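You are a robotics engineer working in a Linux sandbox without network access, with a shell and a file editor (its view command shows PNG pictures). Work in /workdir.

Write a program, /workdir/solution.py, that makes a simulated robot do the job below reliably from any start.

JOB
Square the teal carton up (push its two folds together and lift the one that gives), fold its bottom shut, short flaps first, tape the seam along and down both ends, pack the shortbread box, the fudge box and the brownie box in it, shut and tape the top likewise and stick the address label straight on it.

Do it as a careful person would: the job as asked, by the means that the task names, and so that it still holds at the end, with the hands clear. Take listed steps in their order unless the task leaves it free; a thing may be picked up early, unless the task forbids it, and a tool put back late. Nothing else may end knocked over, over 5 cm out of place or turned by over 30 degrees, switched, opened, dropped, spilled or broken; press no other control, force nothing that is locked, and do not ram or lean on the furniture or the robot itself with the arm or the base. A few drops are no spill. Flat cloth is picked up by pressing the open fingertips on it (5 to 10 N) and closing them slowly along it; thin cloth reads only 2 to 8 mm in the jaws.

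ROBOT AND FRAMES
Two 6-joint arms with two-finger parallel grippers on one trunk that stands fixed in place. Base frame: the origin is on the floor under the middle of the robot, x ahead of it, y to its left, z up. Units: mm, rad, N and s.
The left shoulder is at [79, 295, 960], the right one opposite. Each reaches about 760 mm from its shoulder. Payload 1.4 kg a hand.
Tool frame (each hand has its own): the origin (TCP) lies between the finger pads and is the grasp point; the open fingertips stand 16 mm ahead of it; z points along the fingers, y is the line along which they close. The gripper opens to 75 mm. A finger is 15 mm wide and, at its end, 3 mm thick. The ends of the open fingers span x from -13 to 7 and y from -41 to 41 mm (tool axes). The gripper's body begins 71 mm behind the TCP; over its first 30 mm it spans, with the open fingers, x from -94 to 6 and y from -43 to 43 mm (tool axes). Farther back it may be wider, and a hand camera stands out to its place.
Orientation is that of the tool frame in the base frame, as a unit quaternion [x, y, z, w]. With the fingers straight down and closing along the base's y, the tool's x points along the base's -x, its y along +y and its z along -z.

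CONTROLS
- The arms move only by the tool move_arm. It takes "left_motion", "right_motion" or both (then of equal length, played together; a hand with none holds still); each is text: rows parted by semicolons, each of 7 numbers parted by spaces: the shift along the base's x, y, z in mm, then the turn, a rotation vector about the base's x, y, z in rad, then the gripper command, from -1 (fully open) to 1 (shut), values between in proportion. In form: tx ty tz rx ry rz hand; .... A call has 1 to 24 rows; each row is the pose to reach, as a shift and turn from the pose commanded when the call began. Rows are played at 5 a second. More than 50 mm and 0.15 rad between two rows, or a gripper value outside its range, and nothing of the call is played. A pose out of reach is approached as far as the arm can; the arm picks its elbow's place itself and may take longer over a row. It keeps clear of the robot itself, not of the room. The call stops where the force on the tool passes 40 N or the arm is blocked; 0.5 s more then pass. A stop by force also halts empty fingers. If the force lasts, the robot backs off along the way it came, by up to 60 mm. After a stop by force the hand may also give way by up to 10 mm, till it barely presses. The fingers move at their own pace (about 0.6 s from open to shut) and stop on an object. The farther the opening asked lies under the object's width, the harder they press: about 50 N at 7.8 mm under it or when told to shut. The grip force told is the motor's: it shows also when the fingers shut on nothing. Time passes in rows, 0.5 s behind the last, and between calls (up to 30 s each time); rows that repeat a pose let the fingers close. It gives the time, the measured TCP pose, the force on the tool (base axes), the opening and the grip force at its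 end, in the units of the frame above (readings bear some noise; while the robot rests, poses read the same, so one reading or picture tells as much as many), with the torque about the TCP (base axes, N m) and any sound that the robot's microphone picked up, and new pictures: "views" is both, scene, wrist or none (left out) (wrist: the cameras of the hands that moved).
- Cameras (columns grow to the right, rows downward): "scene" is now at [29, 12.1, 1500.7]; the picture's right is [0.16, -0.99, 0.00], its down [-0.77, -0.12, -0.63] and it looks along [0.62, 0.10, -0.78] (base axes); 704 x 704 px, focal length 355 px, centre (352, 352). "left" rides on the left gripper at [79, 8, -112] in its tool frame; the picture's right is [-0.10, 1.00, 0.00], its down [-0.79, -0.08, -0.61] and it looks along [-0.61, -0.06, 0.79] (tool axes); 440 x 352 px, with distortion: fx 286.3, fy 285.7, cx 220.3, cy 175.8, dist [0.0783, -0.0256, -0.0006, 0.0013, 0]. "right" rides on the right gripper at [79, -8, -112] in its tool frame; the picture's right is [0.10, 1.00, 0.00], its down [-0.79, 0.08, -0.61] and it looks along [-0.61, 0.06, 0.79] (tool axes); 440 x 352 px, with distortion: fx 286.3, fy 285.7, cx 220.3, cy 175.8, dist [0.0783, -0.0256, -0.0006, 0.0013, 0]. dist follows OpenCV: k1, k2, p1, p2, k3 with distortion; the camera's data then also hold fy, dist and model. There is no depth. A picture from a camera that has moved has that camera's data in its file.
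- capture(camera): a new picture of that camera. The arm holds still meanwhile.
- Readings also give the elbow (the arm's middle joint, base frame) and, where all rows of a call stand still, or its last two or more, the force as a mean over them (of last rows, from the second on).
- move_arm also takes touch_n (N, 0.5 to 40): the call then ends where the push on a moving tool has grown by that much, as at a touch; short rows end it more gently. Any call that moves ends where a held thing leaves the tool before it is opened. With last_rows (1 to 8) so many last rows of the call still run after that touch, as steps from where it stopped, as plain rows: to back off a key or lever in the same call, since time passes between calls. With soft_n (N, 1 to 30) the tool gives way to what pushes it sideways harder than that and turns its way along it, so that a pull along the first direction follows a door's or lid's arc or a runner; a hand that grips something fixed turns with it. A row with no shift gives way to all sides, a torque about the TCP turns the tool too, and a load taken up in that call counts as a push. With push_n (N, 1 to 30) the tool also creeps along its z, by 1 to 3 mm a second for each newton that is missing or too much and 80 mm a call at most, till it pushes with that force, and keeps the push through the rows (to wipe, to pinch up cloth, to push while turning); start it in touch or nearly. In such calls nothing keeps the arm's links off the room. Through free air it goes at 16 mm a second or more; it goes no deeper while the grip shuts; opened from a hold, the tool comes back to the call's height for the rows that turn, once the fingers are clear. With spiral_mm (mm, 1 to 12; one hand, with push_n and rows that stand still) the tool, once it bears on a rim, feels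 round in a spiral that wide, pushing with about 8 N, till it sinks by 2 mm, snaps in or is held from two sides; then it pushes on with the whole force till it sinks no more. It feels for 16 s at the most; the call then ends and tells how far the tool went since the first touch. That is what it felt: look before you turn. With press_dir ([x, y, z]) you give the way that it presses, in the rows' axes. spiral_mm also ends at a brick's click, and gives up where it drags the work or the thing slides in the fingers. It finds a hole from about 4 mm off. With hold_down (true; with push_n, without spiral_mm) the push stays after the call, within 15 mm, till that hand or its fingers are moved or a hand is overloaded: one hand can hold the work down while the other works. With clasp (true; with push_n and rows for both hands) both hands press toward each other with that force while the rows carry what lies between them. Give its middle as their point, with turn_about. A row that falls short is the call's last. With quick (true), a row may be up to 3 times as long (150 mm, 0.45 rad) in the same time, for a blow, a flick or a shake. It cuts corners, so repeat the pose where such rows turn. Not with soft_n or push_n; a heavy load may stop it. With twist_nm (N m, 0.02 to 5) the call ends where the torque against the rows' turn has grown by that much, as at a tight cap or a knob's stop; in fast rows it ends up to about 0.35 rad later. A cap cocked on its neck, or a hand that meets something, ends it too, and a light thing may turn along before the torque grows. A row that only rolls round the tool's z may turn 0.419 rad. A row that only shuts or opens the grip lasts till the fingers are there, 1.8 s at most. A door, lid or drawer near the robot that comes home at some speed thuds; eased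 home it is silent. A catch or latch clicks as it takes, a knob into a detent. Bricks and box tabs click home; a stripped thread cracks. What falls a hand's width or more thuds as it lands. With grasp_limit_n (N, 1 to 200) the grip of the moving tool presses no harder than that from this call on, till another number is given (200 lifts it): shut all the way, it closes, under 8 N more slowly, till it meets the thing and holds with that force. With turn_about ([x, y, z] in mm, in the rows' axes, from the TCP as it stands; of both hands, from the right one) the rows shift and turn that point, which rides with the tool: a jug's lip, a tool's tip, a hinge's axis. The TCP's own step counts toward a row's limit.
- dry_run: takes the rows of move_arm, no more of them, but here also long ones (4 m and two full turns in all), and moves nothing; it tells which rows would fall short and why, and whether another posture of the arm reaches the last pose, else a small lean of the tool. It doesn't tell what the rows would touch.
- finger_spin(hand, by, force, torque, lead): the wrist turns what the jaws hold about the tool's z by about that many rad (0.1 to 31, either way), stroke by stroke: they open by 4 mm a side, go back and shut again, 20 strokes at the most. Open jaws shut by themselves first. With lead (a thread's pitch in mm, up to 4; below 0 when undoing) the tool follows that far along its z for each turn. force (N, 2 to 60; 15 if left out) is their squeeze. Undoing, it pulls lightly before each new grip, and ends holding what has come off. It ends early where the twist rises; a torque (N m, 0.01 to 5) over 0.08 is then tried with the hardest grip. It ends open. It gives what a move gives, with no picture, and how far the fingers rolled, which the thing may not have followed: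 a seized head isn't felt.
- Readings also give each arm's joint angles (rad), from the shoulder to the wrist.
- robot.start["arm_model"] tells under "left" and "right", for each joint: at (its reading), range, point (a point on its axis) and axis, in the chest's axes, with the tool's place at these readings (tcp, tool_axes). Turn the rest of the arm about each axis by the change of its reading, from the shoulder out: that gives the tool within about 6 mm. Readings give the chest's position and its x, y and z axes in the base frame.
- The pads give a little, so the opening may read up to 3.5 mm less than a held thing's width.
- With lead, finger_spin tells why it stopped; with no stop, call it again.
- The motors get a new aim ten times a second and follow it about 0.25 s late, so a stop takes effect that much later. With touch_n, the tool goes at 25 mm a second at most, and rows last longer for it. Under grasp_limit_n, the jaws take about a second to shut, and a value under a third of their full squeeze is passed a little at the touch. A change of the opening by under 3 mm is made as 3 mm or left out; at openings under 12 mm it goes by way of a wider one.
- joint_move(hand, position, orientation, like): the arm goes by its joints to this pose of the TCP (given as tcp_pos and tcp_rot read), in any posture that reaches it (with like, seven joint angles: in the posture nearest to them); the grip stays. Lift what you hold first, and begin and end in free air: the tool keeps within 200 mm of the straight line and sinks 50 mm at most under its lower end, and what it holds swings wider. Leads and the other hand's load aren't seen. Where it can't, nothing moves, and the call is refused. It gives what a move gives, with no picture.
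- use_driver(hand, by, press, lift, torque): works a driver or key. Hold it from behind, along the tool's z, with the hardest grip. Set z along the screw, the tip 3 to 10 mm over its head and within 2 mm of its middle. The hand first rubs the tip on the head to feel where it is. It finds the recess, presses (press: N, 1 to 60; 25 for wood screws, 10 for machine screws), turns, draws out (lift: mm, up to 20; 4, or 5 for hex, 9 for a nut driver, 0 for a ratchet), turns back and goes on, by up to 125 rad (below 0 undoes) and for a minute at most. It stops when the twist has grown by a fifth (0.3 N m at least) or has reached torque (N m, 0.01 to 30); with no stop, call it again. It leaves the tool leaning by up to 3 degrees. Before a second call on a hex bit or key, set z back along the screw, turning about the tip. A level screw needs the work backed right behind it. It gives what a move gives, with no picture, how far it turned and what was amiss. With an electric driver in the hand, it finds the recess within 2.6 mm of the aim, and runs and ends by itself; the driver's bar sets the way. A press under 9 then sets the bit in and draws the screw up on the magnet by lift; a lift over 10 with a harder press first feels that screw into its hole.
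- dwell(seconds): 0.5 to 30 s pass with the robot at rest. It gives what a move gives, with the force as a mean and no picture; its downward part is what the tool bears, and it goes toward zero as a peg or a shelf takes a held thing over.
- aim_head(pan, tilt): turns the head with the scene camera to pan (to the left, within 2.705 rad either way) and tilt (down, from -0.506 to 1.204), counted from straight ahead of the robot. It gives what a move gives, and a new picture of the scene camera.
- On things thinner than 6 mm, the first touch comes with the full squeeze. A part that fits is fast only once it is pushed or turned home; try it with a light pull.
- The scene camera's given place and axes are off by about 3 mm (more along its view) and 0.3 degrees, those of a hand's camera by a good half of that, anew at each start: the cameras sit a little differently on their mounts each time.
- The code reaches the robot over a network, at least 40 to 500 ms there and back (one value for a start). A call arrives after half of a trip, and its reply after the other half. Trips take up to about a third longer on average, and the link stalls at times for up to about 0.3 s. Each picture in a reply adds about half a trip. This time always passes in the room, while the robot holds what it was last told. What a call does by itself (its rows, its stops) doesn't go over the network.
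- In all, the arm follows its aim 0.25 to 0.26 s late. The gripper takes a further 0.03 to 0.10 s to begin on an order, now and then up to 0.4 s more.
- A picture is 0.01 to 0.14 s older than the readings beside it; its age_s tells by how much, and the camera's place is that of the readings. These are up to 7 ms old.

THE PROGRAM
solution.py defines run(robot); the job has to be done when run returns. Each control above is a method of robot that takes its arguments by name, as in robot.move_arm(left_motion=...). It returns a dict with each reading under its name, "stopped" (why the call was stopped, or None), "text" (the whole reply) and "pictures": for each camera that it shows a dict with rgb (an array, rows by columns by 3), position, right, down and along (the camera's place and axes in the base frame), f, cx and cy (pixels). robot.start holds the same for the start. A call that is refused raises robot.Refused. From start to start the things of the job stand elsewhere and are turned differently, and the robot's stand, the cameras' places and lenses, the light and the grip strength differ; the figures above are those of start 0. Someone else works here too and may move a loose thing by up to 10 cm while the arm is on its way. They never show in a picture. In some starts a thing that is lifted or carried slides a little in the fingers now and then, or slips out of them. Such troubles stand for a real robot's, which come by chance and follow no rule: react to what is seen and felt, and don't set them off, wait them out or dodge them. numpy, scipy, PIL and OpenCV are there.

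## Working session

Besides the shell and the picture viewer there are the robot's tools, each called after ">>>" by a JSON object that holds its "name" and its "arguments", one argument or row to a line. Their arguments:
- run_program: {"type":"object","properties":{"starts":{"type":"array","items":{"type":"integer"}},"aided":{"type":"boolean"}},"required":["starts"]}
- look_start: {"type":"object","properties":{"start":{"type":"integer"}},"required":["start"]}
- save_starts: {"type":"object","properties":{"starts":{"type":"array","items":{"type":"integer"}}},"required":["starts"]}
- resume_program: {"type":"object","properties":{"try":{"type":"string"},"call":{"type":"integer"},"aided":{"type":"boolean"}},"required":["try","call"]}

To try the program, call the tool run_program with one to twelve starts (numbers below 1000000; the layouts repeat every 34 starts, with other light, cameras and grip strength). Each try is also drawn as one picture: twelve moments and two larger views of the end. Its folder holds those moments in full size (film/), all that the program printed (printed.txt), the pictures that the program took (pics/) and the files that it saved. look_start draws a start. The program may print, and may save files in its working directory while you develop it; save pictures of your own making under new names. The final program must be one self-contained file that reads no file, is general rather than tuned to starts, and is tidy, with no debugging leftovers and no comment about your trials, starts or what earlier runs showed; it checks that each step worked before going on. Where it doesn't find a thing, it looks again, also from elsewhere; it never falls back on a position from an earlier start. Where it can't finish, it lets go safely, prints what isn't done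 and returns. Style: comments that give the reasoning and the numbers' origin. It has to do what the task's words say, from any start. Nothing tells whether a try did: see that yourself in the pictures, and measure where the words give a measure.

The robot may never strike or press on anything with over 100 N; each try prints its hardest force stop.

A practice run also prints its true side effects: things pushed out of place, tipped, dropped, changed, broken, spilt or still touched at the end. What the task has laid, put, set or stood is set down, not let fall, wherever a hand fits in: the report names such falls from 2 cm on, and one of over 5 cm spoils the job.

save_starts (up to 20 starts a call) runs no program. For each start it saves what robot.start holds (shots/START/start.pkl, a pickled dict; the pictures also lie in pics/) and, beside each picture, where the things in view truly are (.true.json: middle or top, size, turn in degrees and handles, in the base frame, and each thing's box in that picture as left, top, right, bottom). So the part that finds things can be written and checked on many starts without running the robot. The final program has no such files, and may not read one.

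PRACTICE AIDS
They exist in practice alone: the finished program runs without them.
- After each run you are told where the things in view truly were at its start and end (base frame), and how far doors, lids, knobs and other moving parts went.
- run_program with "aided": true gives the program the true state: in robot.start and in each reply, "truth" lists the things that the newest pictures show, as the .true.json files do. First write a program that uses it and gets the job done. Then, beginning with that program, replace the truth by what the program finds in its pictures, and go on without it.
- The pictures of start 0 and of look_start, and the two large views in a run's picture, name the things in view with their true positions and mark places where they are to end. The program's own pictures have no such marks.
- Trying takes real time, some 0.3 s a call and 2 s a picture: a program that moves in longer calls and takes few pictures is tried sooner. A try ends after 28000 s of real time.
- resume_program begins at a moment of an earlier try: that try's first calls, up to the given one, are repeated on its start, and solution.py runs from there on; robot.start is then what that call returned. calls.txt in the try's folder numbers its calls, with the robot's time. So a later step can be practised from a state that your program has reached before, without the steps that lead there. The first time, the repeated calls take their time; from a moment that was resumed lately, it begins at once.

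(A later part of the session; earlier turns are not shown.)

```bash
cd /workdir; sed -n 285,552p v2/h_job.py
```

```text
        self.hold(hand, BOXES[name][1], name)

    def relay(self, name, keep_clear):
        """Put a box out of the way, if possible where the right hand can take it for packing."""
        blocks, corner = self.blocks(name), (self.edge, self.places['tape gun'][1] - 40)
        plan = plan_relay(box_at(name, *self.places[name]), name, blocks, corner, keep_clear)
        if not plan:
            return self.draw_nearer(name)
        _, hand, way, v, spot = plan
        self.grab(hand, name, lambda box: pick_key(box, way, *v))
        put = box_key(spot, way, *v[:2]).but(weight=1.0)
        travel(self.arms, blocks, {hand: box_held(spot, put)}, **{hand: put.but(45 * Z)})
        self.arms.move(8, **{hand: [put, put.but(weight=0, force=-Z)]})
        self.hold(hand, BOXES[name][1], name)
        free = put.but(weight=0, width=75)
        self.carried.clear()
        self.arms.move(15, **{hand: [free] * 4 + [free.but(45 * Z)]})
        self.places[name] = vec(*spot.middle[:2], azimuth(spot.R[:, 0]))
        return self.look_again(hand, name, 35, 0.4)

    def meets(self, name, blocks):
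        box = box_at(name, *self.places[name])
        outline = vec([box.at(x, y, 0) for x in np.linspace(-0.5, 0.5, 4) * box.size[0] for y in (-26, 26)]) * (1, 1, 0) + TABLE * Z
        return any(b.distance(outline).min() < 4 for b in blocks)

    def clear_away(self, name, blocks):
        for _ in range(5):
            self.attempt(lambda: self.meets(name, blocks) and self.relay(name, blocks), look=lambda: self.locate(name))

    def gun_room(self, to):
        """What the gun sweeps on its way there."""
        return [b for place in np.linspace(self.places['tape gun'], to, 4) for b in solid('tape gun', place)]

    def flat_place(self):
        """Where both hands get at the flat carton: square to the table, or turned so that the left hand passes the label's feeder."""
        x, y, _ = self.station
        things = [leaflets(self.edge), *solid('label', self.places['label']), *solid('tape gun', self.gun_work)]
        square, turned = [flat_at(min(x, 475, self.edge + DEPTH - corner), max(self.gun_work[1] + 290, y - 75, -235), rad(yaw))
                          for yaw, corner in ((-90, 142), (-71, 188))]

        def ease(flat):
            return min(8, merit(plan_swing(with_flap(flat, RAISED), things)[2]))
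        return max(square, turned, key=ease)

    def make_room(self):
        """The gun makes way, the flat carton is laid where both hands get at it, and no box stays where that is going to move."""
        (x, y, _), flat = self.station, self.flat_place()
        # The hands need room to the left of the flat carton and in front of it; behind the standing one they don't reach.
        self.keep_clear = disc((x, y, TABLE), 165, 200) + self.gun_room(self.gun_work) + [
            Block(flat.middle, flat.R, (425, 270, 200)), Block(flat.middle - 150 * flat.R[:, 1], flat.R, (220, 130, 200)),
            Block((x + 150, y, TABLE), np.eye(3), (300, 320, 200))]
        self.gun_to_work()
        slides = 0
        for _ in range(12):
            # Pressed by two fingertips, the carton follows only roughly; after two tries, less will do.
            laid = norm(self.c.middle - flat.middle) < 16 + 7 * slides and abs(self.c.yaw - flat.yaw) < rad(7 + 3 * slides)
            swept = [] if laid else [Block(c.middle, c.R, (362, 255, 200)) for c in self.flat_stages(flat)[1:]]
            in_way = [name for name in BOXES if self.meets(name, swept or self.keep_clear)]
            if in_way:
                self.clear_away(in_way[0], swept + self.keep_clear)
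                self.see_carton()
            elif swept:
                self.attempt(self.slide_flat, flat)
                slides += 1
            else:
                return
        raise Trouble('there is no room for the carton')

    # ---- squaring up

    def pry_flap(self):
        """Under the edge of the upper bottom flap there is a gap of 5 mm: the lower finger feels for it and hooks in."""
        arms, c = self.arms, with_flap(self.c, 0)
        self.reach(**{hand: k[0] for hand, k in plan_pry(c, self.things())[0].items()})
        seen, share = fit_carton(self.eyes.look('right'), self.c, 15, 0.05)
        if share < 0.5:
            raise Trouble('the carton has moved')
        c = with_flap(seen, 0)
        keys = plan_pry(c, self.things())[0]
        R, ahead, edge = keys['right'][0].R, c.R[:, 1], flap_edge(c, 0)

        def low(p, force=ZERO, width=PRY_WIDTH):
            return lower_finger(p, R, width, force)

        def tip():
            return arms.pose('right')[0] - low(ZERO).p
        hold, aim = keys['left'][1], (edge - 32 * ahead) * (1, 1, 0) + TABLE * Z
        arms.move(20, left=hold.but(10 * Z, force=ZERO), right=low(aim + 15 * Z))
        arms.move(6, left=hold, right=[low(aim + 2 * Z), low(aim - 4 * Z, -Z)])
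        # The table gives the height. Rubbing on it the finger would jam, so it creeps up to the gap in the air, steered by the readings.
        level = tip()[2] + 4
        aim[2] = level + 2
        for _ in range(6):
            aim = aim + 4 * ahead
            arms.move(right=[low(aim)] * 2)
            aim[2] += np.clip(0.8 * (level - tip()[2]), -2, 3)
        arms.move(4, right=low(aim + 17 * ahead))
        hooked = tip()
        up = level - TABLE - 6
        arms.move(5, right=[low(hooked, 2 * ahead), low(hooked + 3 * Z, 2.5 * ahead + Z)])
        # The pad clings to the edge. Wedging it deeper would shove the carton, so it lifts till the flap takes a set.
        way = unit(Z + 0.5 * ahead)
        for _ in range(12):
            angle = np.arcsin(np.clip(((tip() - hooked)[2] - 5) / FLAP, 0, 1))
            if angle > rad(31):
                break
            arms.move(right=[low(tip() + 4 * way, np.clip(arms.push('right') @ way + 1, 2.5, 8) * way)] * 2)
        if arms.push('right') @ way < 2:
            raise Trouble('the finger slipped off the flap')
        arms.wait(4)
        shift = np.clip((tip() - flap_edge(c, angle)) @ ahead - 5, -8, 20) * ahead + (up - 2) * Z
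        inside = [low(shift + flap_edge(c, rad(10)) + depth * R[:, 2]) for depth in (4, 17)]
        shutting = [low(shift + flap_edge(c, rad(20)) + 18 * R[:, 2], 2 * way, width) for width in (PRY_WIDTH, 18, 4)]
        bend, further, loose, away = [k.but(shift) for k in keys['right'][3:]]
        arms.move(6, right=inside)
        arms.move(6, dict(grasp_limit_n=45), right=shutting + [bend] * 4)
        self.hold('right', CARD + 4, 'flap')
        # Held bent for some seconds, the flap stays up by itself.
        arms.move(10, right=further)
        arms.wait(6)
        off = hold.but(force=ZERO)
        arms.move(12, right=[loose.but(width=0)] * 2 + [loose] * 2 + [away])
        arms.move(12, left=[off, off.but(40 * Z)])
        self.see_carton(with_flap(c, RAISED), with_flap(c, RAISED / 2))
        if -self.c.flaps[BOTTOM, 'back'] < ENOUGH:
            raise Trouble('the flap did not stay up')

    def swing(self):
        """The left hand pushes its fold toward the other one, which the right hand lifts by the flap next to it."""
        arms = self.arms
        if self.c.shear < rad(15) and -self.c.flaps[BOTTOM, 'back'] < ENOUGH:
            self.pry_flap()
        c = self.c
        swing, side, _ = plan_swing(c, self.things())
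        keys, entry, (dip, skew) = swing_keys(c, swing, side), entry_keys(c, *swing[3:5], side), swing[3:5]
        first = keys['left'][0].but(force=ZERO)
        self.reach(left=first.but(40 * Z), right=entry[0])
        self.carton_unmoved()
        arms.move(8, left=[first.but(10 * Z), first, first.but(force=-6 * Z * (c.shear < rad(15)))])
        arms.move(10, dict(grasp_limit_n=45), right=entry[1:] + entry[-1:] * 4)
        self.hold('right', CARD + 2, 'flap')
        arms.move(10, **keys)
        self.hold('right', CARD, 'flap')
        # The folds spring back, so they are bent well past square and held there.
        self.c = c = swing_stages(with_flap(c, 0), swing)[-1]
        keys, off = overbend_keys(c, dip, skew, side), arms.goal['left'].but(force=ZERO)
        arms.move(10, left=off, right=keys[0])
        arms.move(left=[off.but(10 * Z - 45 * off.R[:, 2]), off.but(60 * Z - 130 * off.R[:, 2])])
        self.park('left')
        arms.move(10, right=keys[1:])
        arms.wait(8)
        self.c = c = c.but(shear=np.pi / 2)
        key = flap_key(c, dip, skew, side)
        arms.move(10, right=key)
        self.hold('right', CARD, 'flap')
        if fit_carton(self.eyes.look(), with_flap(c, dip), 40, 0.3)[1] < 0.3:
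            arms.move(10, right=entry[-1].but(10 * Z))
            raise Trouble('the carton did not open')
        self.stand(key, dip, skew, side)

    def square(self):
        def look():
            """A carton that has left the jaws may lie more or less open, or stand already."""
            lying = self.c.but(turns=0, yaw=-np.pi / 2 if self.c.turns else self.c.yaw, flaps=None)
            states = [with_flap(lying.but(shear=rad(shear)), RAISED) for shear in (2, 25, 45, 65, 85)] + [lying.but(shear=rad(2))]
            self.see_tumbled(*[c.moved_to(self.c.middle) for c in states + [lying.but(turns=1, shear=rad(85), yaw=self.station[2])]])
            if self.c.shear < rad(20):
                self.make_room()
        self.attempt(lambda: self.c.turns or self.swing(), look=look, tries=5)

    def stand(self, key, dip, skew, side):
        arms, (x, y, yaw) = self.arms, self.station
        for yaw in yaw - rad([0, 12, 24]):  # the wrist may not roll the whole way
            to = self.c.but(turns=1, yaw=yaw + np.pi).moved_to(vec(x, y))
            keys = stand_keys(self.c, key, to, dip, skew, side)
            if solve('right', keys)[2].min() > 0.15:
                break
        arms.move(25, right=keys[:-1])
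        arms.move(8, right=keys[-1])
        key = keys[-1].but(force=ZERO, width=50)
        arms.move(15, right=[key.but(width=0), key.but(width=30), key, key.but(-90 * key.R[:, 2])])
        # Half a turn later the carton looks the same, but the flap that was held is now that of the near wall.
        c = folded(to.but(yaw=yaw), ['front'], -0.55 * dip)
        self.see_carton(*[c.but(shear=rad(shear)).moved_to(to.middle) for shear in (88, 78)])

    # ---- folding

    def grip_flap(self, hand, keys):
        self.reach(**{hand: keys[0]})
        self.carton_unmoved()
        self.arms.move(15, dict(grasp_limit_n=45), **{hand: keys[1:2] + keys[2:3] * 5})
        self.hold(hand, CARD, 'flap')

    def centre(self, slack=1):
        """The standing carton is drawn to the station by a flap."""
        to = self.c.but(yaw=self.station[2]).moved_to(self.station)
        for _ in range(3):
            if norm(self.c.middle - to.middle) < 18 * slack and abs(self.c.yaw - to.yaw) < rad(4) * slack:
                return
            hand, keys, *_ = plan_drag(self.c, to, self.things())
            self.grip_flap(hand, keys)
            self.arms.move(12, **{hand: keys[3:9]})
            self.arms.move(15, **{hand: [keys[9]] * 2 + keys[10:]})
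            self.c = to.but(flaps=self.c.flaps)
            self.see_carton()

    def bend(self, wall):
        """A flap keeps 0.58 of the angle at which it was held for some seconds."""
        arms, c = self.arms, self.c
        hand, side, _, v = plan_bend(c, wall, self.things())
        keys = bend_keys(c, wall, v, side)
        self.grip_flap(hand, keys)
        for key, angle in zip(keys[3:8], np.linspace(c.flaps[upper_end(c), wall], v[2], 6)[1:]):
            with suppress(Short):  # the wrist may be kept a little way off the robot's plate
                arms.move(12, **{hand: key})
            caught = norm(arms.pose(hand)[0] - key.p) > 18
            if caught:
                angle -= rad(12)
                break
        arms.wait(4 if wall in HANDS else 9)
        self.c = folded(c, [wall], max(0.58 * angle, c.flaps[upper_end(c), wall]))
        self.hold(hand, CARD, 'flap')
        rest, loose, away = bend_keys(c, wall, (*v[:2], self.c.flaps[upper_end(c), wall] / 0.58), side)[8:]
        arms.move(15, **{hand: [rest, loose, loose, away]})
        if caught:
            raise Trouble('a flap could not be bent')
        self.see_carton()

    def bend_to(self, wall, enough):
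        def look():
            """Seen edge on, a flap's angle hardly shows; a hand's camera looks from the side."""
            self.see_tumbled(*[folded(self.c, [wall], rad(angle)) for angle in (-30, -5, 20, 45)], most=4)
        self.attempt(lambda: self.c.flaps[upper_end(self.c), wall] < enough and self.bend(wall), look=look)

    def fold_short(self):
        """Both short flaps are pushed far into the carton, so that they come to rest level."""
        arms, c = self.arms, self.c
        v = plan_short(c, self.things())[0]
        self.reach(**{hand: short_key(c, hand, 0, 0, v) for hand in HANDS})
        self.carton_unmoved()
        push, aim, lever = np.full(2, SHORT_NM * 1000 / LEVER), np.full(2, rad(42)), np.full(2, LEVER)
        arms.move(10, **{hand: [short_key(c, hand, rad(24), 0, v), short_key(c, hand, aim[0], 0.8 * push[0], v)] for hand in HANDS})
        passed = [np.zeros(2)] * 4
        for turn in range(20):
            angle, reach = np.transpose([short_state(c, hand, arms.pose(hand)[0]) for hand in HANDS])
            passed.append(angle.copy())
            if ((angle > OVERBENT - rad(5)) | (angle < passed[-5] + rad(2))).all():  # the boxes may stop a flap a little sooner
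                break
            if angle.mean() < rad(60):  # so far the pushes are mostly level, and any difference would slide the carton
                angle[:] = angle.mean()
            push = np.clip(push + 4 * (aim - angle) * (turn > 0), 2, np.where(angle > rad(125), 6, 9))
            aim, lever = np.minimum(angle + rad(13), OVERBENT), np.clip(lever + (LEVER - reach) / 2, 42, 75)
            arms.move(10, **{hand: short_key(c, hand, aim[i], push[i], v, lever[i]) for i, hand in enumerate(HANDS)})
        arms.wait(8)
        keys = {hand: [short_key(c, hand, rad(a), 0, v) for a in (125, 100, 70)] for hand in HANDS}
        arms.move(20, **{hand: k + [k[-1].but(70 * Z)] for hand, k in keys.items()})
        if angle.min() < rad(110):
            raise Trouble('a short flap did not go down')
        self.c = folded(c, HANDS, np.pi / 2).but(shear=np.pi / 2).moved_to(c.middle)
        self.see_carton()

    def fold(self):
        self.attempt(self.centre)
        for wall in HANDS:
            self.bend_to(wall, rad(20))
        self.attempt(lambda: (self.centre(2), self.fold_short()))
        self.attempt(self.centre)
        self.bend_long()
```

```bash
cd /workdir; cat v2/g_pack.py; cat v2/i_run.py; cat tmp/mk.sh
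```

```text
# ----------------------------------------------------------------- packing

SLOTS = {'shortbread box': (28, 39, rad(14)), 'fudge box': (47, -24, 0), 'brownie box': (52, -24, 0)}
GRIP_DEPTH = 14.0  # fingertips under a box's top: any deeper and the wrist would come between the flaps


def box_key(box, way, along, pitch, width=0.0, depth=None):
    """The jaws across a box, so far from its middle; way says toward which end the camera points."""
    ahead, up = way * box.R[:, 0], box.R[:, 2]
    R = axes(ahead * np.sin(pitch) - up * np.cos(pitch), x=ahead)
    return Key(box.middle + along * ahead + (box.size[2] / 2 - (depth or box.size[2] - 13)) * up, R, width)


def box_held(box, key):
    """Balls that cover a box in the hand."""
    points = [box.at(x, y, 0) for x in np.linspace(-1, 1, 4) * (box.size[0] / 2 - 12) for y in (-12, 12)]
    return np.column_stack([(points - key.p) @ key.R, np.full(8, box.size[2] / 2)])


def slot(c, name, end):
    """A box's place in the carton. All lie flat, since the short flaps are bent down to 38 mm over the floor.

    The fingers thicken by 16 degrees, so the first box is leant to get it near the far wall.
    """
    along, across, lean = SLOTS[name]
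    length, size = c.R[:, 0], vec(BOXES[name])
    middle = c.middle + end * along * length + across * cross(Z, length)
    middle[2] = TABLE + 2 * CARD + size[2] / 2 + 25 * lean + 1
    return Block(middle, spin(2, c.yaw) @ spin(0, lean), size)


def pack_keys(c, name, end, out, pitch):
    """Down between the flaps, the fingertips so far out from the carton's middle toward the camera's side."""
    place, length, width = slot(c, name, end), c.R[:, 0], cross(Z, c.R[:, 0])
    key = pack_grip(place, name, end, out, pitch, 0)
    lengthwise, across = [((c.middle - place.middle) @ a) * a for a in (length, width)]
    entry = from_vector(rad(16) * length) @ spin(2, c.yaw) @ place.R.T @ key.R  # the wrist can't point straight down so high
    return [key.but(178 * Z + 0.4 * lengthwise + 0.7 * across, R=entry), key.but(120 * Z + 0.1 * lengthwise + 0.6 * across),
            key.but(85 * Z + 0.5 * across), key.but(50 * Z), key]


def pack_grip(box, name, way, out, pitch, width=75.0):
    return box_key(box, way, out - SLOTS[name][0], pitch, width, GRIP_DEPTH)


def plan_pack(c, box, name, ends, things):
    def margins(way, v):
        grip = pack_grip(box, name, way[0], *v)
        return np.r_[rate({'right': [grip, grip.but(45 * Z)]}, things + c.blocks()),
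                     rate({'right': pack_keys(c, name, way[1], *v)[::2]}, things), 40 - abs(v[0] - 40)]
    return best_of(margins, [((take, end), [40, 0.27], [36, 0.22], [50, 0.36]) for take in (1, -1) for end in ends], 25)


def pick_key(box, way, along, pitch, skew, lean):
    """A far box is taken askew; it turns into the jaws as they shut."""
    key = box_key(box, way, along, pitch, 75)
    return key.but(R=spin(2, skew) @ from_vector(lean * box.R[:, 0]) @ key.R)


def plan_pick(hand, box, things):
    """The best grip on a box, as nearly square as reach allows."""
    def margins(way, v):
        grip = pick_key(box, way, *v)
        return np.r_[rate({hand: [grip, grip.but(35 * Z)]}, things, spare=60), 45 - 15 * abs(v[1]), 45 - 2 * abs(v[0] - 12 * v[1])]
    for skew, lean in ((0, 0), (0.2, 0), (0.38, 0.08)):
        choices = [(way, [12 * pitch, pitch, s, t], [-18, -0.87, -skew, -lean], [18, 0.7, skew, lean])
                   for way in (1, -1) for pitch in (-0.8, -0.3, 0.3, 0.7) for s in {-skew, skew} for t in {-lean, lean}]
        plan = best_of(margins, choices, 40, 2)
        if plan[2].min() > 15:
            break
    return plan


def rake_keys(box, turn, dip):
    """The fingertips reach just over a box's far edge; their slanting backs then wedge it along."""
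    ahead = box.R[:, 1] * np.sign(box.R[0, 1])
    z = heading(azimuth(ahead) + turn, dip)
    R = axes(z, y=cross(Z, z))
    edge = box.middle + box.size[1] / 2 * ahead + box.size[2] / 2 * Z - 7 * R[:, 0]
    way = (-20, 45, 0), (8, 8, 0), (7, -8, 1), (-10, -12, 1.5), (-45, -12, 1.5), (-30, 5, 0), (-30, 45, 0)
    return [Key(edge + x * ahead + z * Z, R, max(0, 30 - 60 * abs(turn)), force * R[:, 0]) for x, z, force in way]


def plan_rake(box, things):
    def margins(hand, v):
        return np.r_[rate({hand: rake_keys(box, *v)[:5:2]}, things, spare=25) + (0, 15, 0, 0), 30 * v[1], 30 - 30 * abs(v[0])]
    return best_of(margins, [(hand, [-0.3 * SIDE[hand], 0.6], [-0.6, 0.5], [0.6, 1.2]) for hand in HANDS], 60)


def plan_spot(box, name, hand, grip, things, corner, keep_clear):
    """Where to put a box down, if possible so that the right hand can take it from there for packing."""
    spots = [Block((x, y, box.middle[2]), spin(2, yaw), box.size) for x in np.arange(corner[0] + 40, 600, 20)
             for y in np.arange(corner[1], 330, 20) for yaw in rad(np.arange(0, 360, 20))]
    outline = vec([[spot.at(x, y, 0) for x in np.linspace(-0.5, 0.5, 4) * box.size[0] for y in (-26, 26)] for spot in spots])
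    room = np.min([b.distance(outline).min(1) - 8 for b in things + keep_clear] + [outline[..., 0].min(1) - corner[0] + 10], 0)
    spots, room = [s for s, r in zip(spots, room) if r > 0], room[room > 0]
    puts = [box_key(spot, *grip, 75) for spot in spots]
    takes = [[pack_grip(spot, name, way, 40, 0.25) for spot in spots] for way in (1, -1)]

    def reach(hand, keys):
        return 100 * np.minimum(solve(hand, keys)[2], solve(hand, [k.but(45 * Z) for k in keys])[2])

    def worth(put, take):
        return np.minimum(put, 25) + 5 * np.minimum(put - 8, 0) + np.clip(take, -60, 25)

    def closely(i):
        put = rate({hand: [puts[i], puts[i].but(45 * Z)]}, things, spare=60).min()
        take = max(rate({'right': [keys[i], keys[i].but(45 * Z)]}, things).min() for keys in takes)
        return worth(min(room[i], put), take)
    rough = worth(np.minimum(room, reach(hand, puts)), np.maximum(*[reach('right', keys) for keys in takes])) + 0.02 * np.minimum(room, 80)
    i = max(np.argsort(-rough)[:80], key=closely)
    return spots[i], closely(i)


def plan_relay(box, name, things, corner, keep_clear):
    """Hand, grip and new place for a box; None if neither hand gets hold of it."""
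    plans = []
    for hand in HANDS:
        way, v, margin = plan_pick(hand, box, things)
        if margin.min() > 0:
            spot, worth = plan_spot(box, name, hand, (way, *v[:2]), things, corner, keep_clear)
            plans.append((worth + 2 * min(margin.min(), 20), hand, way, v, spot))
    return max(plans, key=lambda plan: plan[0], default=None)


def run(robot):
    job = Job(robot)
    steps = job.steps()
    try:
        while steps:
            steps[0][1]()
            del steps[0]
        print('done')
    except Exception as trouble:  # whatever went wrong, the hands have to let go
        print('stopped: %s\nnot done: %s' % (trouble, ', '.join(name for name, _ in steps)))
        for safe_end in (job.let_go, job.park):
            with suppress(Exception):
                safe_end()
#!/bin/bash
# mk.sh [upto] [markfile] [extra]
cd /workdir; cat v2/[a-h]_*.py v2/z_dev.py $3 > solution.py
echo "UPTO=${1:-99}" >> solution.py
if [ -n "$2" ]; then python3 -c "print('MARK=%r'%open('$2','rb').read())" >> solution.py; fi
python3 -m py_compile solution.py
```

```bash
cd /workdir; cat v2/b_arms.py
```

```text
# ------------------------------------------------------------------ motion
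# The joints are springs with dry friction. Both were measured from the readings:
# a row is commanded beyond its aim by the friction's lag and by the deflection
# that makes the wanted force, so forces need no sensor.

STIFFNESS = vec(80, 80, 80, 10, 10, 10)  # N m / rad
LAG = vec(4.5, 13, 10, 11, 9, 8) / 1000  # rad


class Short(Trouble):
    """A row was not played to its end."""


class Key:
    """A pose to pass, the jaws' opening there, and the force (N) and torque (N m) to exert.

    weight (N) is what the hand carries besides, at centre in the tool's axes.
    """

    weight, centre = 0.0, ZERO

    def __init__(self, p, R, width=0.0, force=ZERO, torque=ZERO, weight=0.0, centre=ZERO):
        self.p, self.R, self.width = vec(p), R, float(width)
        self.force, self.torque, self.weight, self.centre = vec(force), vec(torque), weight, centre

    def load(self):
        lift = self.weight * Z
        return np.concatenate([self.force + lift, self.torque + cross(self.R @ self.centre, lift) / 1000])

    def but(self, shift=ZERO, **changes):
        return Key(**{**vars(self), 'p': self.p + shift, **changes})

    def towards(self, other, part):
        mix = {k: v + (getattr(other, k) - v) * part for k, v in vars(self).items() if k != 'R'}
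        return Key(R=from_vector(to_vector(other.R @ self.R.T) * part) @ self.R, **mix)


def solve(hand, keys):
    """Joint angles at the keys, those to command for the keys' forces, and the room left to the limits."""
    q, room = inverse(hand, vec([k.p for k in keys]), vec([k.R for k in keys]))
    load = vec([k.load() for k in keys])
    if not load.any():
        return q, q, room
    aim = q + (jacobian(hand, q) @ load[..., None])[..., 0] / STIFFNESS
    # The elbow must not be commanded through the stretched posture, at 0.24 rad.
    limit = np.minimum(np.minimum(aim - RANGE[:, 0], RANGE[:, 1] - aim).min(-1), aim[:, 2] - 0.35)
    return q, aim, np.minimum(room, limit)


class Arms:
    """Both arms, moved in true poses: the readings are corrected by the joints' zero errors."""

    def __init__(self, robot):
        self.robot = robot
        self.reading = dict(robot.start)
        self.zero = {h: np.zeros(6) for h in HANDS}
        self.bias = {h: np.zeros(6) for h in HANDS}
        self.commanded, self.goal, self.drift = {}, {}, {}
        self.stopped = []  # the hands that were stopped or fell short since they were last at rest
        for hand in HANDS:
            self.restart(hand, self.opening(hand))

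    def restart(self, hand, width):
        """Take the measured pose as the commanded one, as the robot does after a stop."""
        R = Rotation.from_quat(self.reading[hand + '_tcp_rot']).as_matrix()
        self.commanded[hand] = vec(self.reading[hand + '_tcp_pos']), R
        self.goal[hand] = Key(*self.pose(hand), width)
        self.drift[hand] = np.zeros(6)

    def resume(self, hand):
        """In free air after a stop: the pose that the robot then took is not told, so it is given a known one."""
        p, R = self.commanded[hand]
        self.stopped = [other for other in self.stopped if other != hand]
        with suppress(self.robot.Refused):
            self.note(self.robot.joint_move(hand=hand, position=p.tolist(), orientation=Rotation.from_matrix(R).as_quat().tolist(),
                                            like=list(self.reading[hand + '_joint angles'])))

    def note(self, reply):
        self.reading.update(reply)
        return reply

    def read_joints(self, hand):
        j, s = self.reading[hand + '_joint angles'], SIDE[hand]
        return vec(-s * j[0], j[1], j[3], j[4], s * (j[5] - np.pi / 2), -s * j[6])

    def joints(self, hand):
        return self.read_joints(hand) + self.zero[hand]

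    def pose(self, hand):
        return forward(hand, self.joints(hand))

    def opening(self, hand):
        return self.reading[hand + '_grip_width']

    def push(self, hand):
        """The force at the fingertips, from how far the joints are sprung; the wrist's tell it best."""
        q, aim, _ = solve(hand, [self.goal[hand]])
        torque = STIFFNESS * (aim[0] - self.joints(hand))
        doubt = STIFFNESS * LAG
        return np.linalg.lstsq(jacobian(hand, q[0])[:, :3] / doubt[:, None], torque / doubt, rcond=None)[0]

    def wait(self, seconds):
        self.note(self.robot.dwell(seconds=seconds))

    def rows(self, hand, keys):
        """TCP poses to command for the keys, and which way each joint's friction then acts."""
        q, aim, room = solve(hand, [self.goal[hand]] + keys)
        if room[1:].min() < min(room[0], 0) - 0.02:
            raise Trouble('a pose is out of the %s arm\'s reach' % hand)
        drift = [self.drift[hand]]
        for change in np.diff(q, axis=0):
            drift.append(np.clip(drift[-1] + change / 0.003, -1, 1))
        aim = aim[1:] - self.zero[hand] + self.bias[hand] + vec(drift[1:]) * LAG
        p, R = forward(hand, np.clip(aim, RANGE[:, 0] + 0.01, RANGE[:, 1] - 0.01))
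        return p - AHEAD * R[..., 2], R, drift[1:]

    def move(self, step=35.0, options=None, **paths):
        """Take one or both hands through their keys, in step with each other, at most step mm a row."""
        paths = {h: [p] if isinstance(p, Key) else list(p) for h, p in paths.items()}
        count = max(map(len, paths.values()))
        paths = {h: [self.goal[h]] + p + p[-1:] * (count - len(p)) for h, p in paths.items()}
        pieces = np.ones(count)
        for keys in paths.values():
            for i, (a, b) in enumerate(zip(keys, keys[1:])):
                pieces[i] = max(pieces[i], norm(b.p - a.p) / step, norm(to_vector(b.R @ a.R.T)) * 300 / step,
                                norm(b.force - a.force) / 2.5, abs(b.width - a.width) / 20)
        paths = {h: [a.towards(b, (j + 1) / n) for a, b, n in zip(keys, keys[1:], np.ceil(pieces - 1e-6))
                     for j in range(int(n))] for h, keys in paths.items()}
        rows = {h: list(zip(*self.rows(h, keys), keys)) for h, keys in paths.items()}
        self.keep_within_limits(rows)
        for first in range(0, len(next(iter(rows.values()))), 24):
            self.play({h: r[first:first + 24] for h, r in rows.items()}, options or {})

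    def keep_within_limits(self, rows):
        """Halve the rows that would pass move_arm's 50 mm or 0.15 rad."""
        i = 0
        while i < len(next(iter(rows.values()))):
            before = {h: r[i - 1][:2] if i else self.commanded[h] for h, r in rows.items()}
            steps = {h: (r[i][0] - before[h][0], to_vector(r[i][1] @ before[h][1].T)) for h, r in rows.items()}
            if all(norm(shift) < 49 and norm(turn) < 0.148 for shift, turn in steps.values()):
                i += 1
                continue
            for h, (shift, turn) in steps.items():
                rows[h].insert(i, (before[h][0] + shift / 2, from_vector(turn / 2) @ before[h][1]) + rows[h][i][2:])

    def play(self, rows, options):
        motion = {}
        for hand, part in rows.items():
            p0, R0 = self.commanded[hand]
            lines = [(*(p - p0), *to_vector(R @ R0.T), np.clip(1 - k.width / 37.5, -1, 1)) for p, R, _, k in part]
            motion[hand + '_motion'] = ';'.join(' '.join('%.4f' % v for v in line) for line in lines)
        reply = self.note(self.robot.move_arm(**motion, **options))
        short = re.findall(r'(\w+) hand out of reach.*?row (\d+).*?short by ([\d.]+) mm and ([\d.]+) rad', reply['text'])
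        for hand, part in rows.items():
            part = [self.commanded[hand]] + part[:min([int(row) for _, row, *_ in short], default=24)]
            (p0, R0, *_), (p, R, self.drift[hand], self.goal[hand]) = part[-2:]
            # A row that falls short is the call's last, and stays commanded as far as it got.
            turn = to_vector(R0 @ R.T)
            back = min(1, sum((float(mm) + 300 * float(angle)) / (norm(p0 - p) + 300 * norm(turn) + 0.1) for h, _, mm, angle in short if h == hand))
            self.commanded[hand] = p + back * (p0 - p), from_vector(back * turn) @ R
            if reply['stopped']:
                self.restart(hand, self.goal[hand].width)
            if reply['stopped'] or short:
                self.stopped.append(hand)
        if reply['stopped']:
            raise Trouble(reply['stopped'])
        if short:
            raise Short(next(line for line in reply['text'].splitlines() if 'out of reach' in line))

    def jaws(self, hand, width, **options):
        """Open or shut one hand where it is, and give the fingers time to arrive."""
        self.move(options=options, **{hand: [self.goal[hand].but(width=width)] * 3})

    def settle(self, *hands):
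        """In free air, take out what the joints still miss of their goal."""
        for hand in hands:
            miss = solve(hand, [self.goal[hand]])[0][0] - self.joints(hand)
            self.bias[hand] = np.clip(self.bias[hand] + 0.7 * miss, -0.03, 0.03)


# ---------------------------------------------------------------- planning

# The robot's column, plate and shoulders, as large as dry_run shows it to take them, less 8 mm.
BODY = [Block((0, 0, 1200), np.eye(3), (110, 110, 700)), Block((0, 0, 849), np.eye(3), (340, 960, 30))] + [
    Block(shoulder(hand), np.eye(3), (120, 110, 200)) for hand in HANDS]


def clearance(balls, blocks, spare=0.0):
    """Least gap between the arm and the blocks, sparing the first mm of the fingers."""
    keep = BEHIND >= spare
    gaps = [(b.distance(balls[..., keep, :]) - RADII[keep]).min() for b in blocks]
    # A sheet of card may pass between the balls: then there are some close to both of its faces.
    for sheet in (b for b, gap in zip(blocks, gaps[:]) if b.size[2] < 5 and gap < 16):
        local = (balls - sheet.middle) @ sheet.R
        inset = (sheet.size[:2] / 2 - abs(local[..., :2])).min(-1)
        gaps.append(-np.minimum(*[np.where(abs(local[..., 2] - side) < 9, inset, -99).max(-1) for side in (-9, 9)]).max())
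    return min(gaps, default=99.0)


def rate(paths, blocks, work=None, spare=20.0, table=True):
    """Margins (mm) of hands' paths: to joint limits (100 mm a rad), things, the work and each other.

    work(i) gives the blocks that are being handled, as they stand at key i.
    """
    margins, aimed = [], []
    for hand, keys in paths.items():
        q, aim, room = solve(hand, keys)
        width = vec([k.width for k in keys])
        balls = arm_balls(hand, q, width)
        margins += [100 * room.min(), clearance(balls, blocks + BODY)]
        if table:
            margins.append((balls[..., 2] - RADII - TABLE)[:, BEHIND >= spare].min() + 10)
        if work:
            margins.append(min(clearance(b, work(i), spare) for i, b in enumerate(balls)) + 10)
        # The robot keeps its arms apart by their commanded poses, not by the true ones.
        aimed.append((balls, balls if aim is q else arm_balls(hand, aim, width)))
        # It takes an arm for blocked that stays some 120 mm behind its command.
        margins.append(125 - norm(aimed[-1][1] - balls)[:, 0].max())
    if len(aimed) == 2:
        margins.append(min(arm_gap(a, b) for a, b in zip(*aimed)) - 15)
    return vec(margins)


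def merit(margins):
    """A soft minimum, so that every narrow margin counts and none beyond some 40 mm does."""
    return -8 * np.logaddexp.reduce(-np.append(margins, 45) / 8)


def best(margins_of, first, low, high, rounds=250):
    """The numbers within bounds that give the widest margins, by a random climb from a first guess."""
    rng = np.random.default_rng(0)
    low, high = vec(low), vec(high)
    x = np.clip(vec(first), low, high)
    top = merit(margins_of(x))
    for i in range(rounds):
        if top > 33:
            break
        width = (high - low) * 0.35 * 0.15 ** (i / rounds) * (rng.random(len(x)) < max(0.4, 1.5 / len(x)))
        trial = np.clip(x + width * rng.standard_normal(len(x)), low, high)
        value = merit(margins_of(trial)) if width.any() else top
        if value > top:
            x, top = trial, value
    return x, margins_of(x)


def best_of(margins_of, choices, rounds=80, tried=3):
    """The best of several ways, each given as (way, first guess, low, high); the most promising are refined."""
    choices = sorted(choices, key=lambda choice: -merit(margins_of(choice[0], vec(choice[1]))))
    found = []
    for way, *bounds in choices[:tried]:
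        found.append((way, *best(lambda v: margins_of(way, v), *bounds, rounds)))
        if merit(found[-1][2]) > 25:
            break
    return max(found, key=lambda plan: merit(plan[2]))


def route(hand, start, goal, blocks, held=None, other=None):
    """Joint angles along a clear way from one key to another, or None.

    held are balls (tool axes: x, y, z, radius) of what the hand carries, other the balls of the other arm.
    """
    (q0, q1), _, _ = solve(hand, [start, goal])
    radii = RADII if held is None else np.r_[RADII, held[:, 3]]

    def gaps(q):
        balls = arm_balls(hand, q, np.full(len(q), max(start.width, goal.width)))
        if held is not None:
            p, R = forward(hand, q)
            balls = np.concatenate([balls, p[:, None] + held[:, :3] @ R.transpose(0, 2, 1)], 1)
        d = [balls[..., 2] - TABLE] + [b.distance(balls) for b in blocks + BODY]
        if other is not None:
            d.append((cdist(balls.reshape(-1, 3), other) - RADII).min(1).reshape(len(q), -1) - 15)
        return (np.min(d, 0) - radii).min(1), balls

    def through(vias):
        stops = [q0] + vias + [q1]
        counts = [2 + int(abs((b - a) * (550, 550, 400, 300, 250, 200)).max() / 25) for a, b in zip(stops, stops[1:])]
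        q = np.vstack([q0] + [np.linspace(a, b, n)[1:] for a, b, n in zip(stops, stops[1:], counts)])
        gap, balls = gaps(q)
        gone = np.r_[0, np.cumsum(norm(np.diff(balls, axis=0)).max(1))]
        # Near its two ends the way may be as narrow as they are.
        spare = gap - np.minimum(30, np.minimum(gap[0] + 0.15 * gone, gap[-1] + 0.15 * (gone[-1] - gone)) - 3)
        return spare.min(), q, gone, vias, spare.argmin(), np.searchsorted(np.cumsum(vec(counts) - 1), spare.argmin())

    def near(key, shift):
        q, room = inverse(hand, key.p + shift, key.R)
        return [q] if room > 0.03 else []

    def varied(q, spread, lift):
        q = q + rng.normal(0, spread, 6) - rng.uniform(0, lift) * vec(0, 1, 0, 0, 0, 0)
        return np.clip(q, np.maximum(RANGE[:, 0] + 0.1, (-9, -9, 0.6, -9, -9, -9)), RANGE[:, 1] - 0.1)

    rng = np.random.default_rng(1)
    tries = [[]] + [near(start, h * Z) + near(goal, h * Z) for h in (60, 130)]
    tries += [near(start, -h * start.R[:, 2]) + near(goal, -h * goal.R[:, 2]) for h in (50, 100)]
    found = None
    for i in range(400):
        if i < len(tries):
            vias = tries[i]
        elif i < 70:
            ends = [near(k, rng.normal(0, 35, 3) + rng.uniform(0, 90) * Z - rng.uniform(0, 70) * k.R[:, 2]) for k in (start, goal)]
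            vias = ends[0] + [varied((q0 + q1) / 2, 0.25, 0.6)] * (rng.random() < 0.6) + ends[1]
        else:  # the best way so far is bent where it is narrowest
            _, q, _, vias, narrowest, leg = found
            size = rng.uniform(0.03, 0.25)
            vias = vias[:leg] + [varied(q[narrowest], size, size)] + vias[leg:]
            if len(vias) > 1 and rng.random() < len(vias) / 6:
                del vias[rng.choice([k for k in (leg - 1, leg + 1) if 0 <= k < len(vias)])]
        way = through(vias)
        if found is None or way[0] > found[0]:
            found = way
        if found[0] >= -i / 40:
            break
    return found[1:3] if found[0] > -14 else None


def travel(arms, blocks, held=None, step=42.0, **goals):
    """Take hands through free air to their goals: together where they keep apart, else one by one."""
    held = held or {}

    def balls(hand, key):
        return arm_balls(hand, solve(hand, [key])[0], vec([key.width]))[0]

    def keys(hand, way, count=None):
        q, gone = way
        count = count or 1 + int(gone[-1] / step)
        parts = np.arange(1, count + 1) / count
        p, R = forward(hand, np.column_stack([np.interp(parts * gone[-1], gone, j) for j in q.T]))
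        return [arms.goal[hand].towards(goals[hand], f).but(p=a, R=b) for f, a, b in zip(parts, p, R)]

    if len(goals) == 2:
        ways = {h: route(h, arms.goal[h], goals[h], blocks, held.get(h)) for h in HANDS}
        if all(ways.values()) and not held:
            count = 1 + int(max(w[1][-1] for w in ways.values()) / step)
            paths = {h: keys(h, ways[h], count) for h in HANDS}
            gap = [arm_gap(*([balls(h, paths[h][i])] for h in HANDS)) for i in range(count)]
            if min(gap) > min(40, gap[0] - 3, gap[-1] - 3):
                return arms.move(step=49, **paths)
    for order in (list(goals), list(goals)[::-1])[:len(goals)]:
        now, ways = dict(arms.goal), {}
        for hand in order:
            other = HANDS[hand == 'left']
            ways[hand] = route(hand, now[hand], goals[hand], blocks, held.get(hand), balls(other, now[other]))
            now[hand] = goals[hand]
        if all(ways.values()) and (len(goals) == 1 or arm_gap([balls(order[0], goals[order[0]])], [balls(order[1], arms.goal[order[1]])]) > 15):
            for hand in order:
                arms.move(step=49, **{hand: keys(hand, ways[hand])})
            return None
    raise Trouble('no clear way for the arm')
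```

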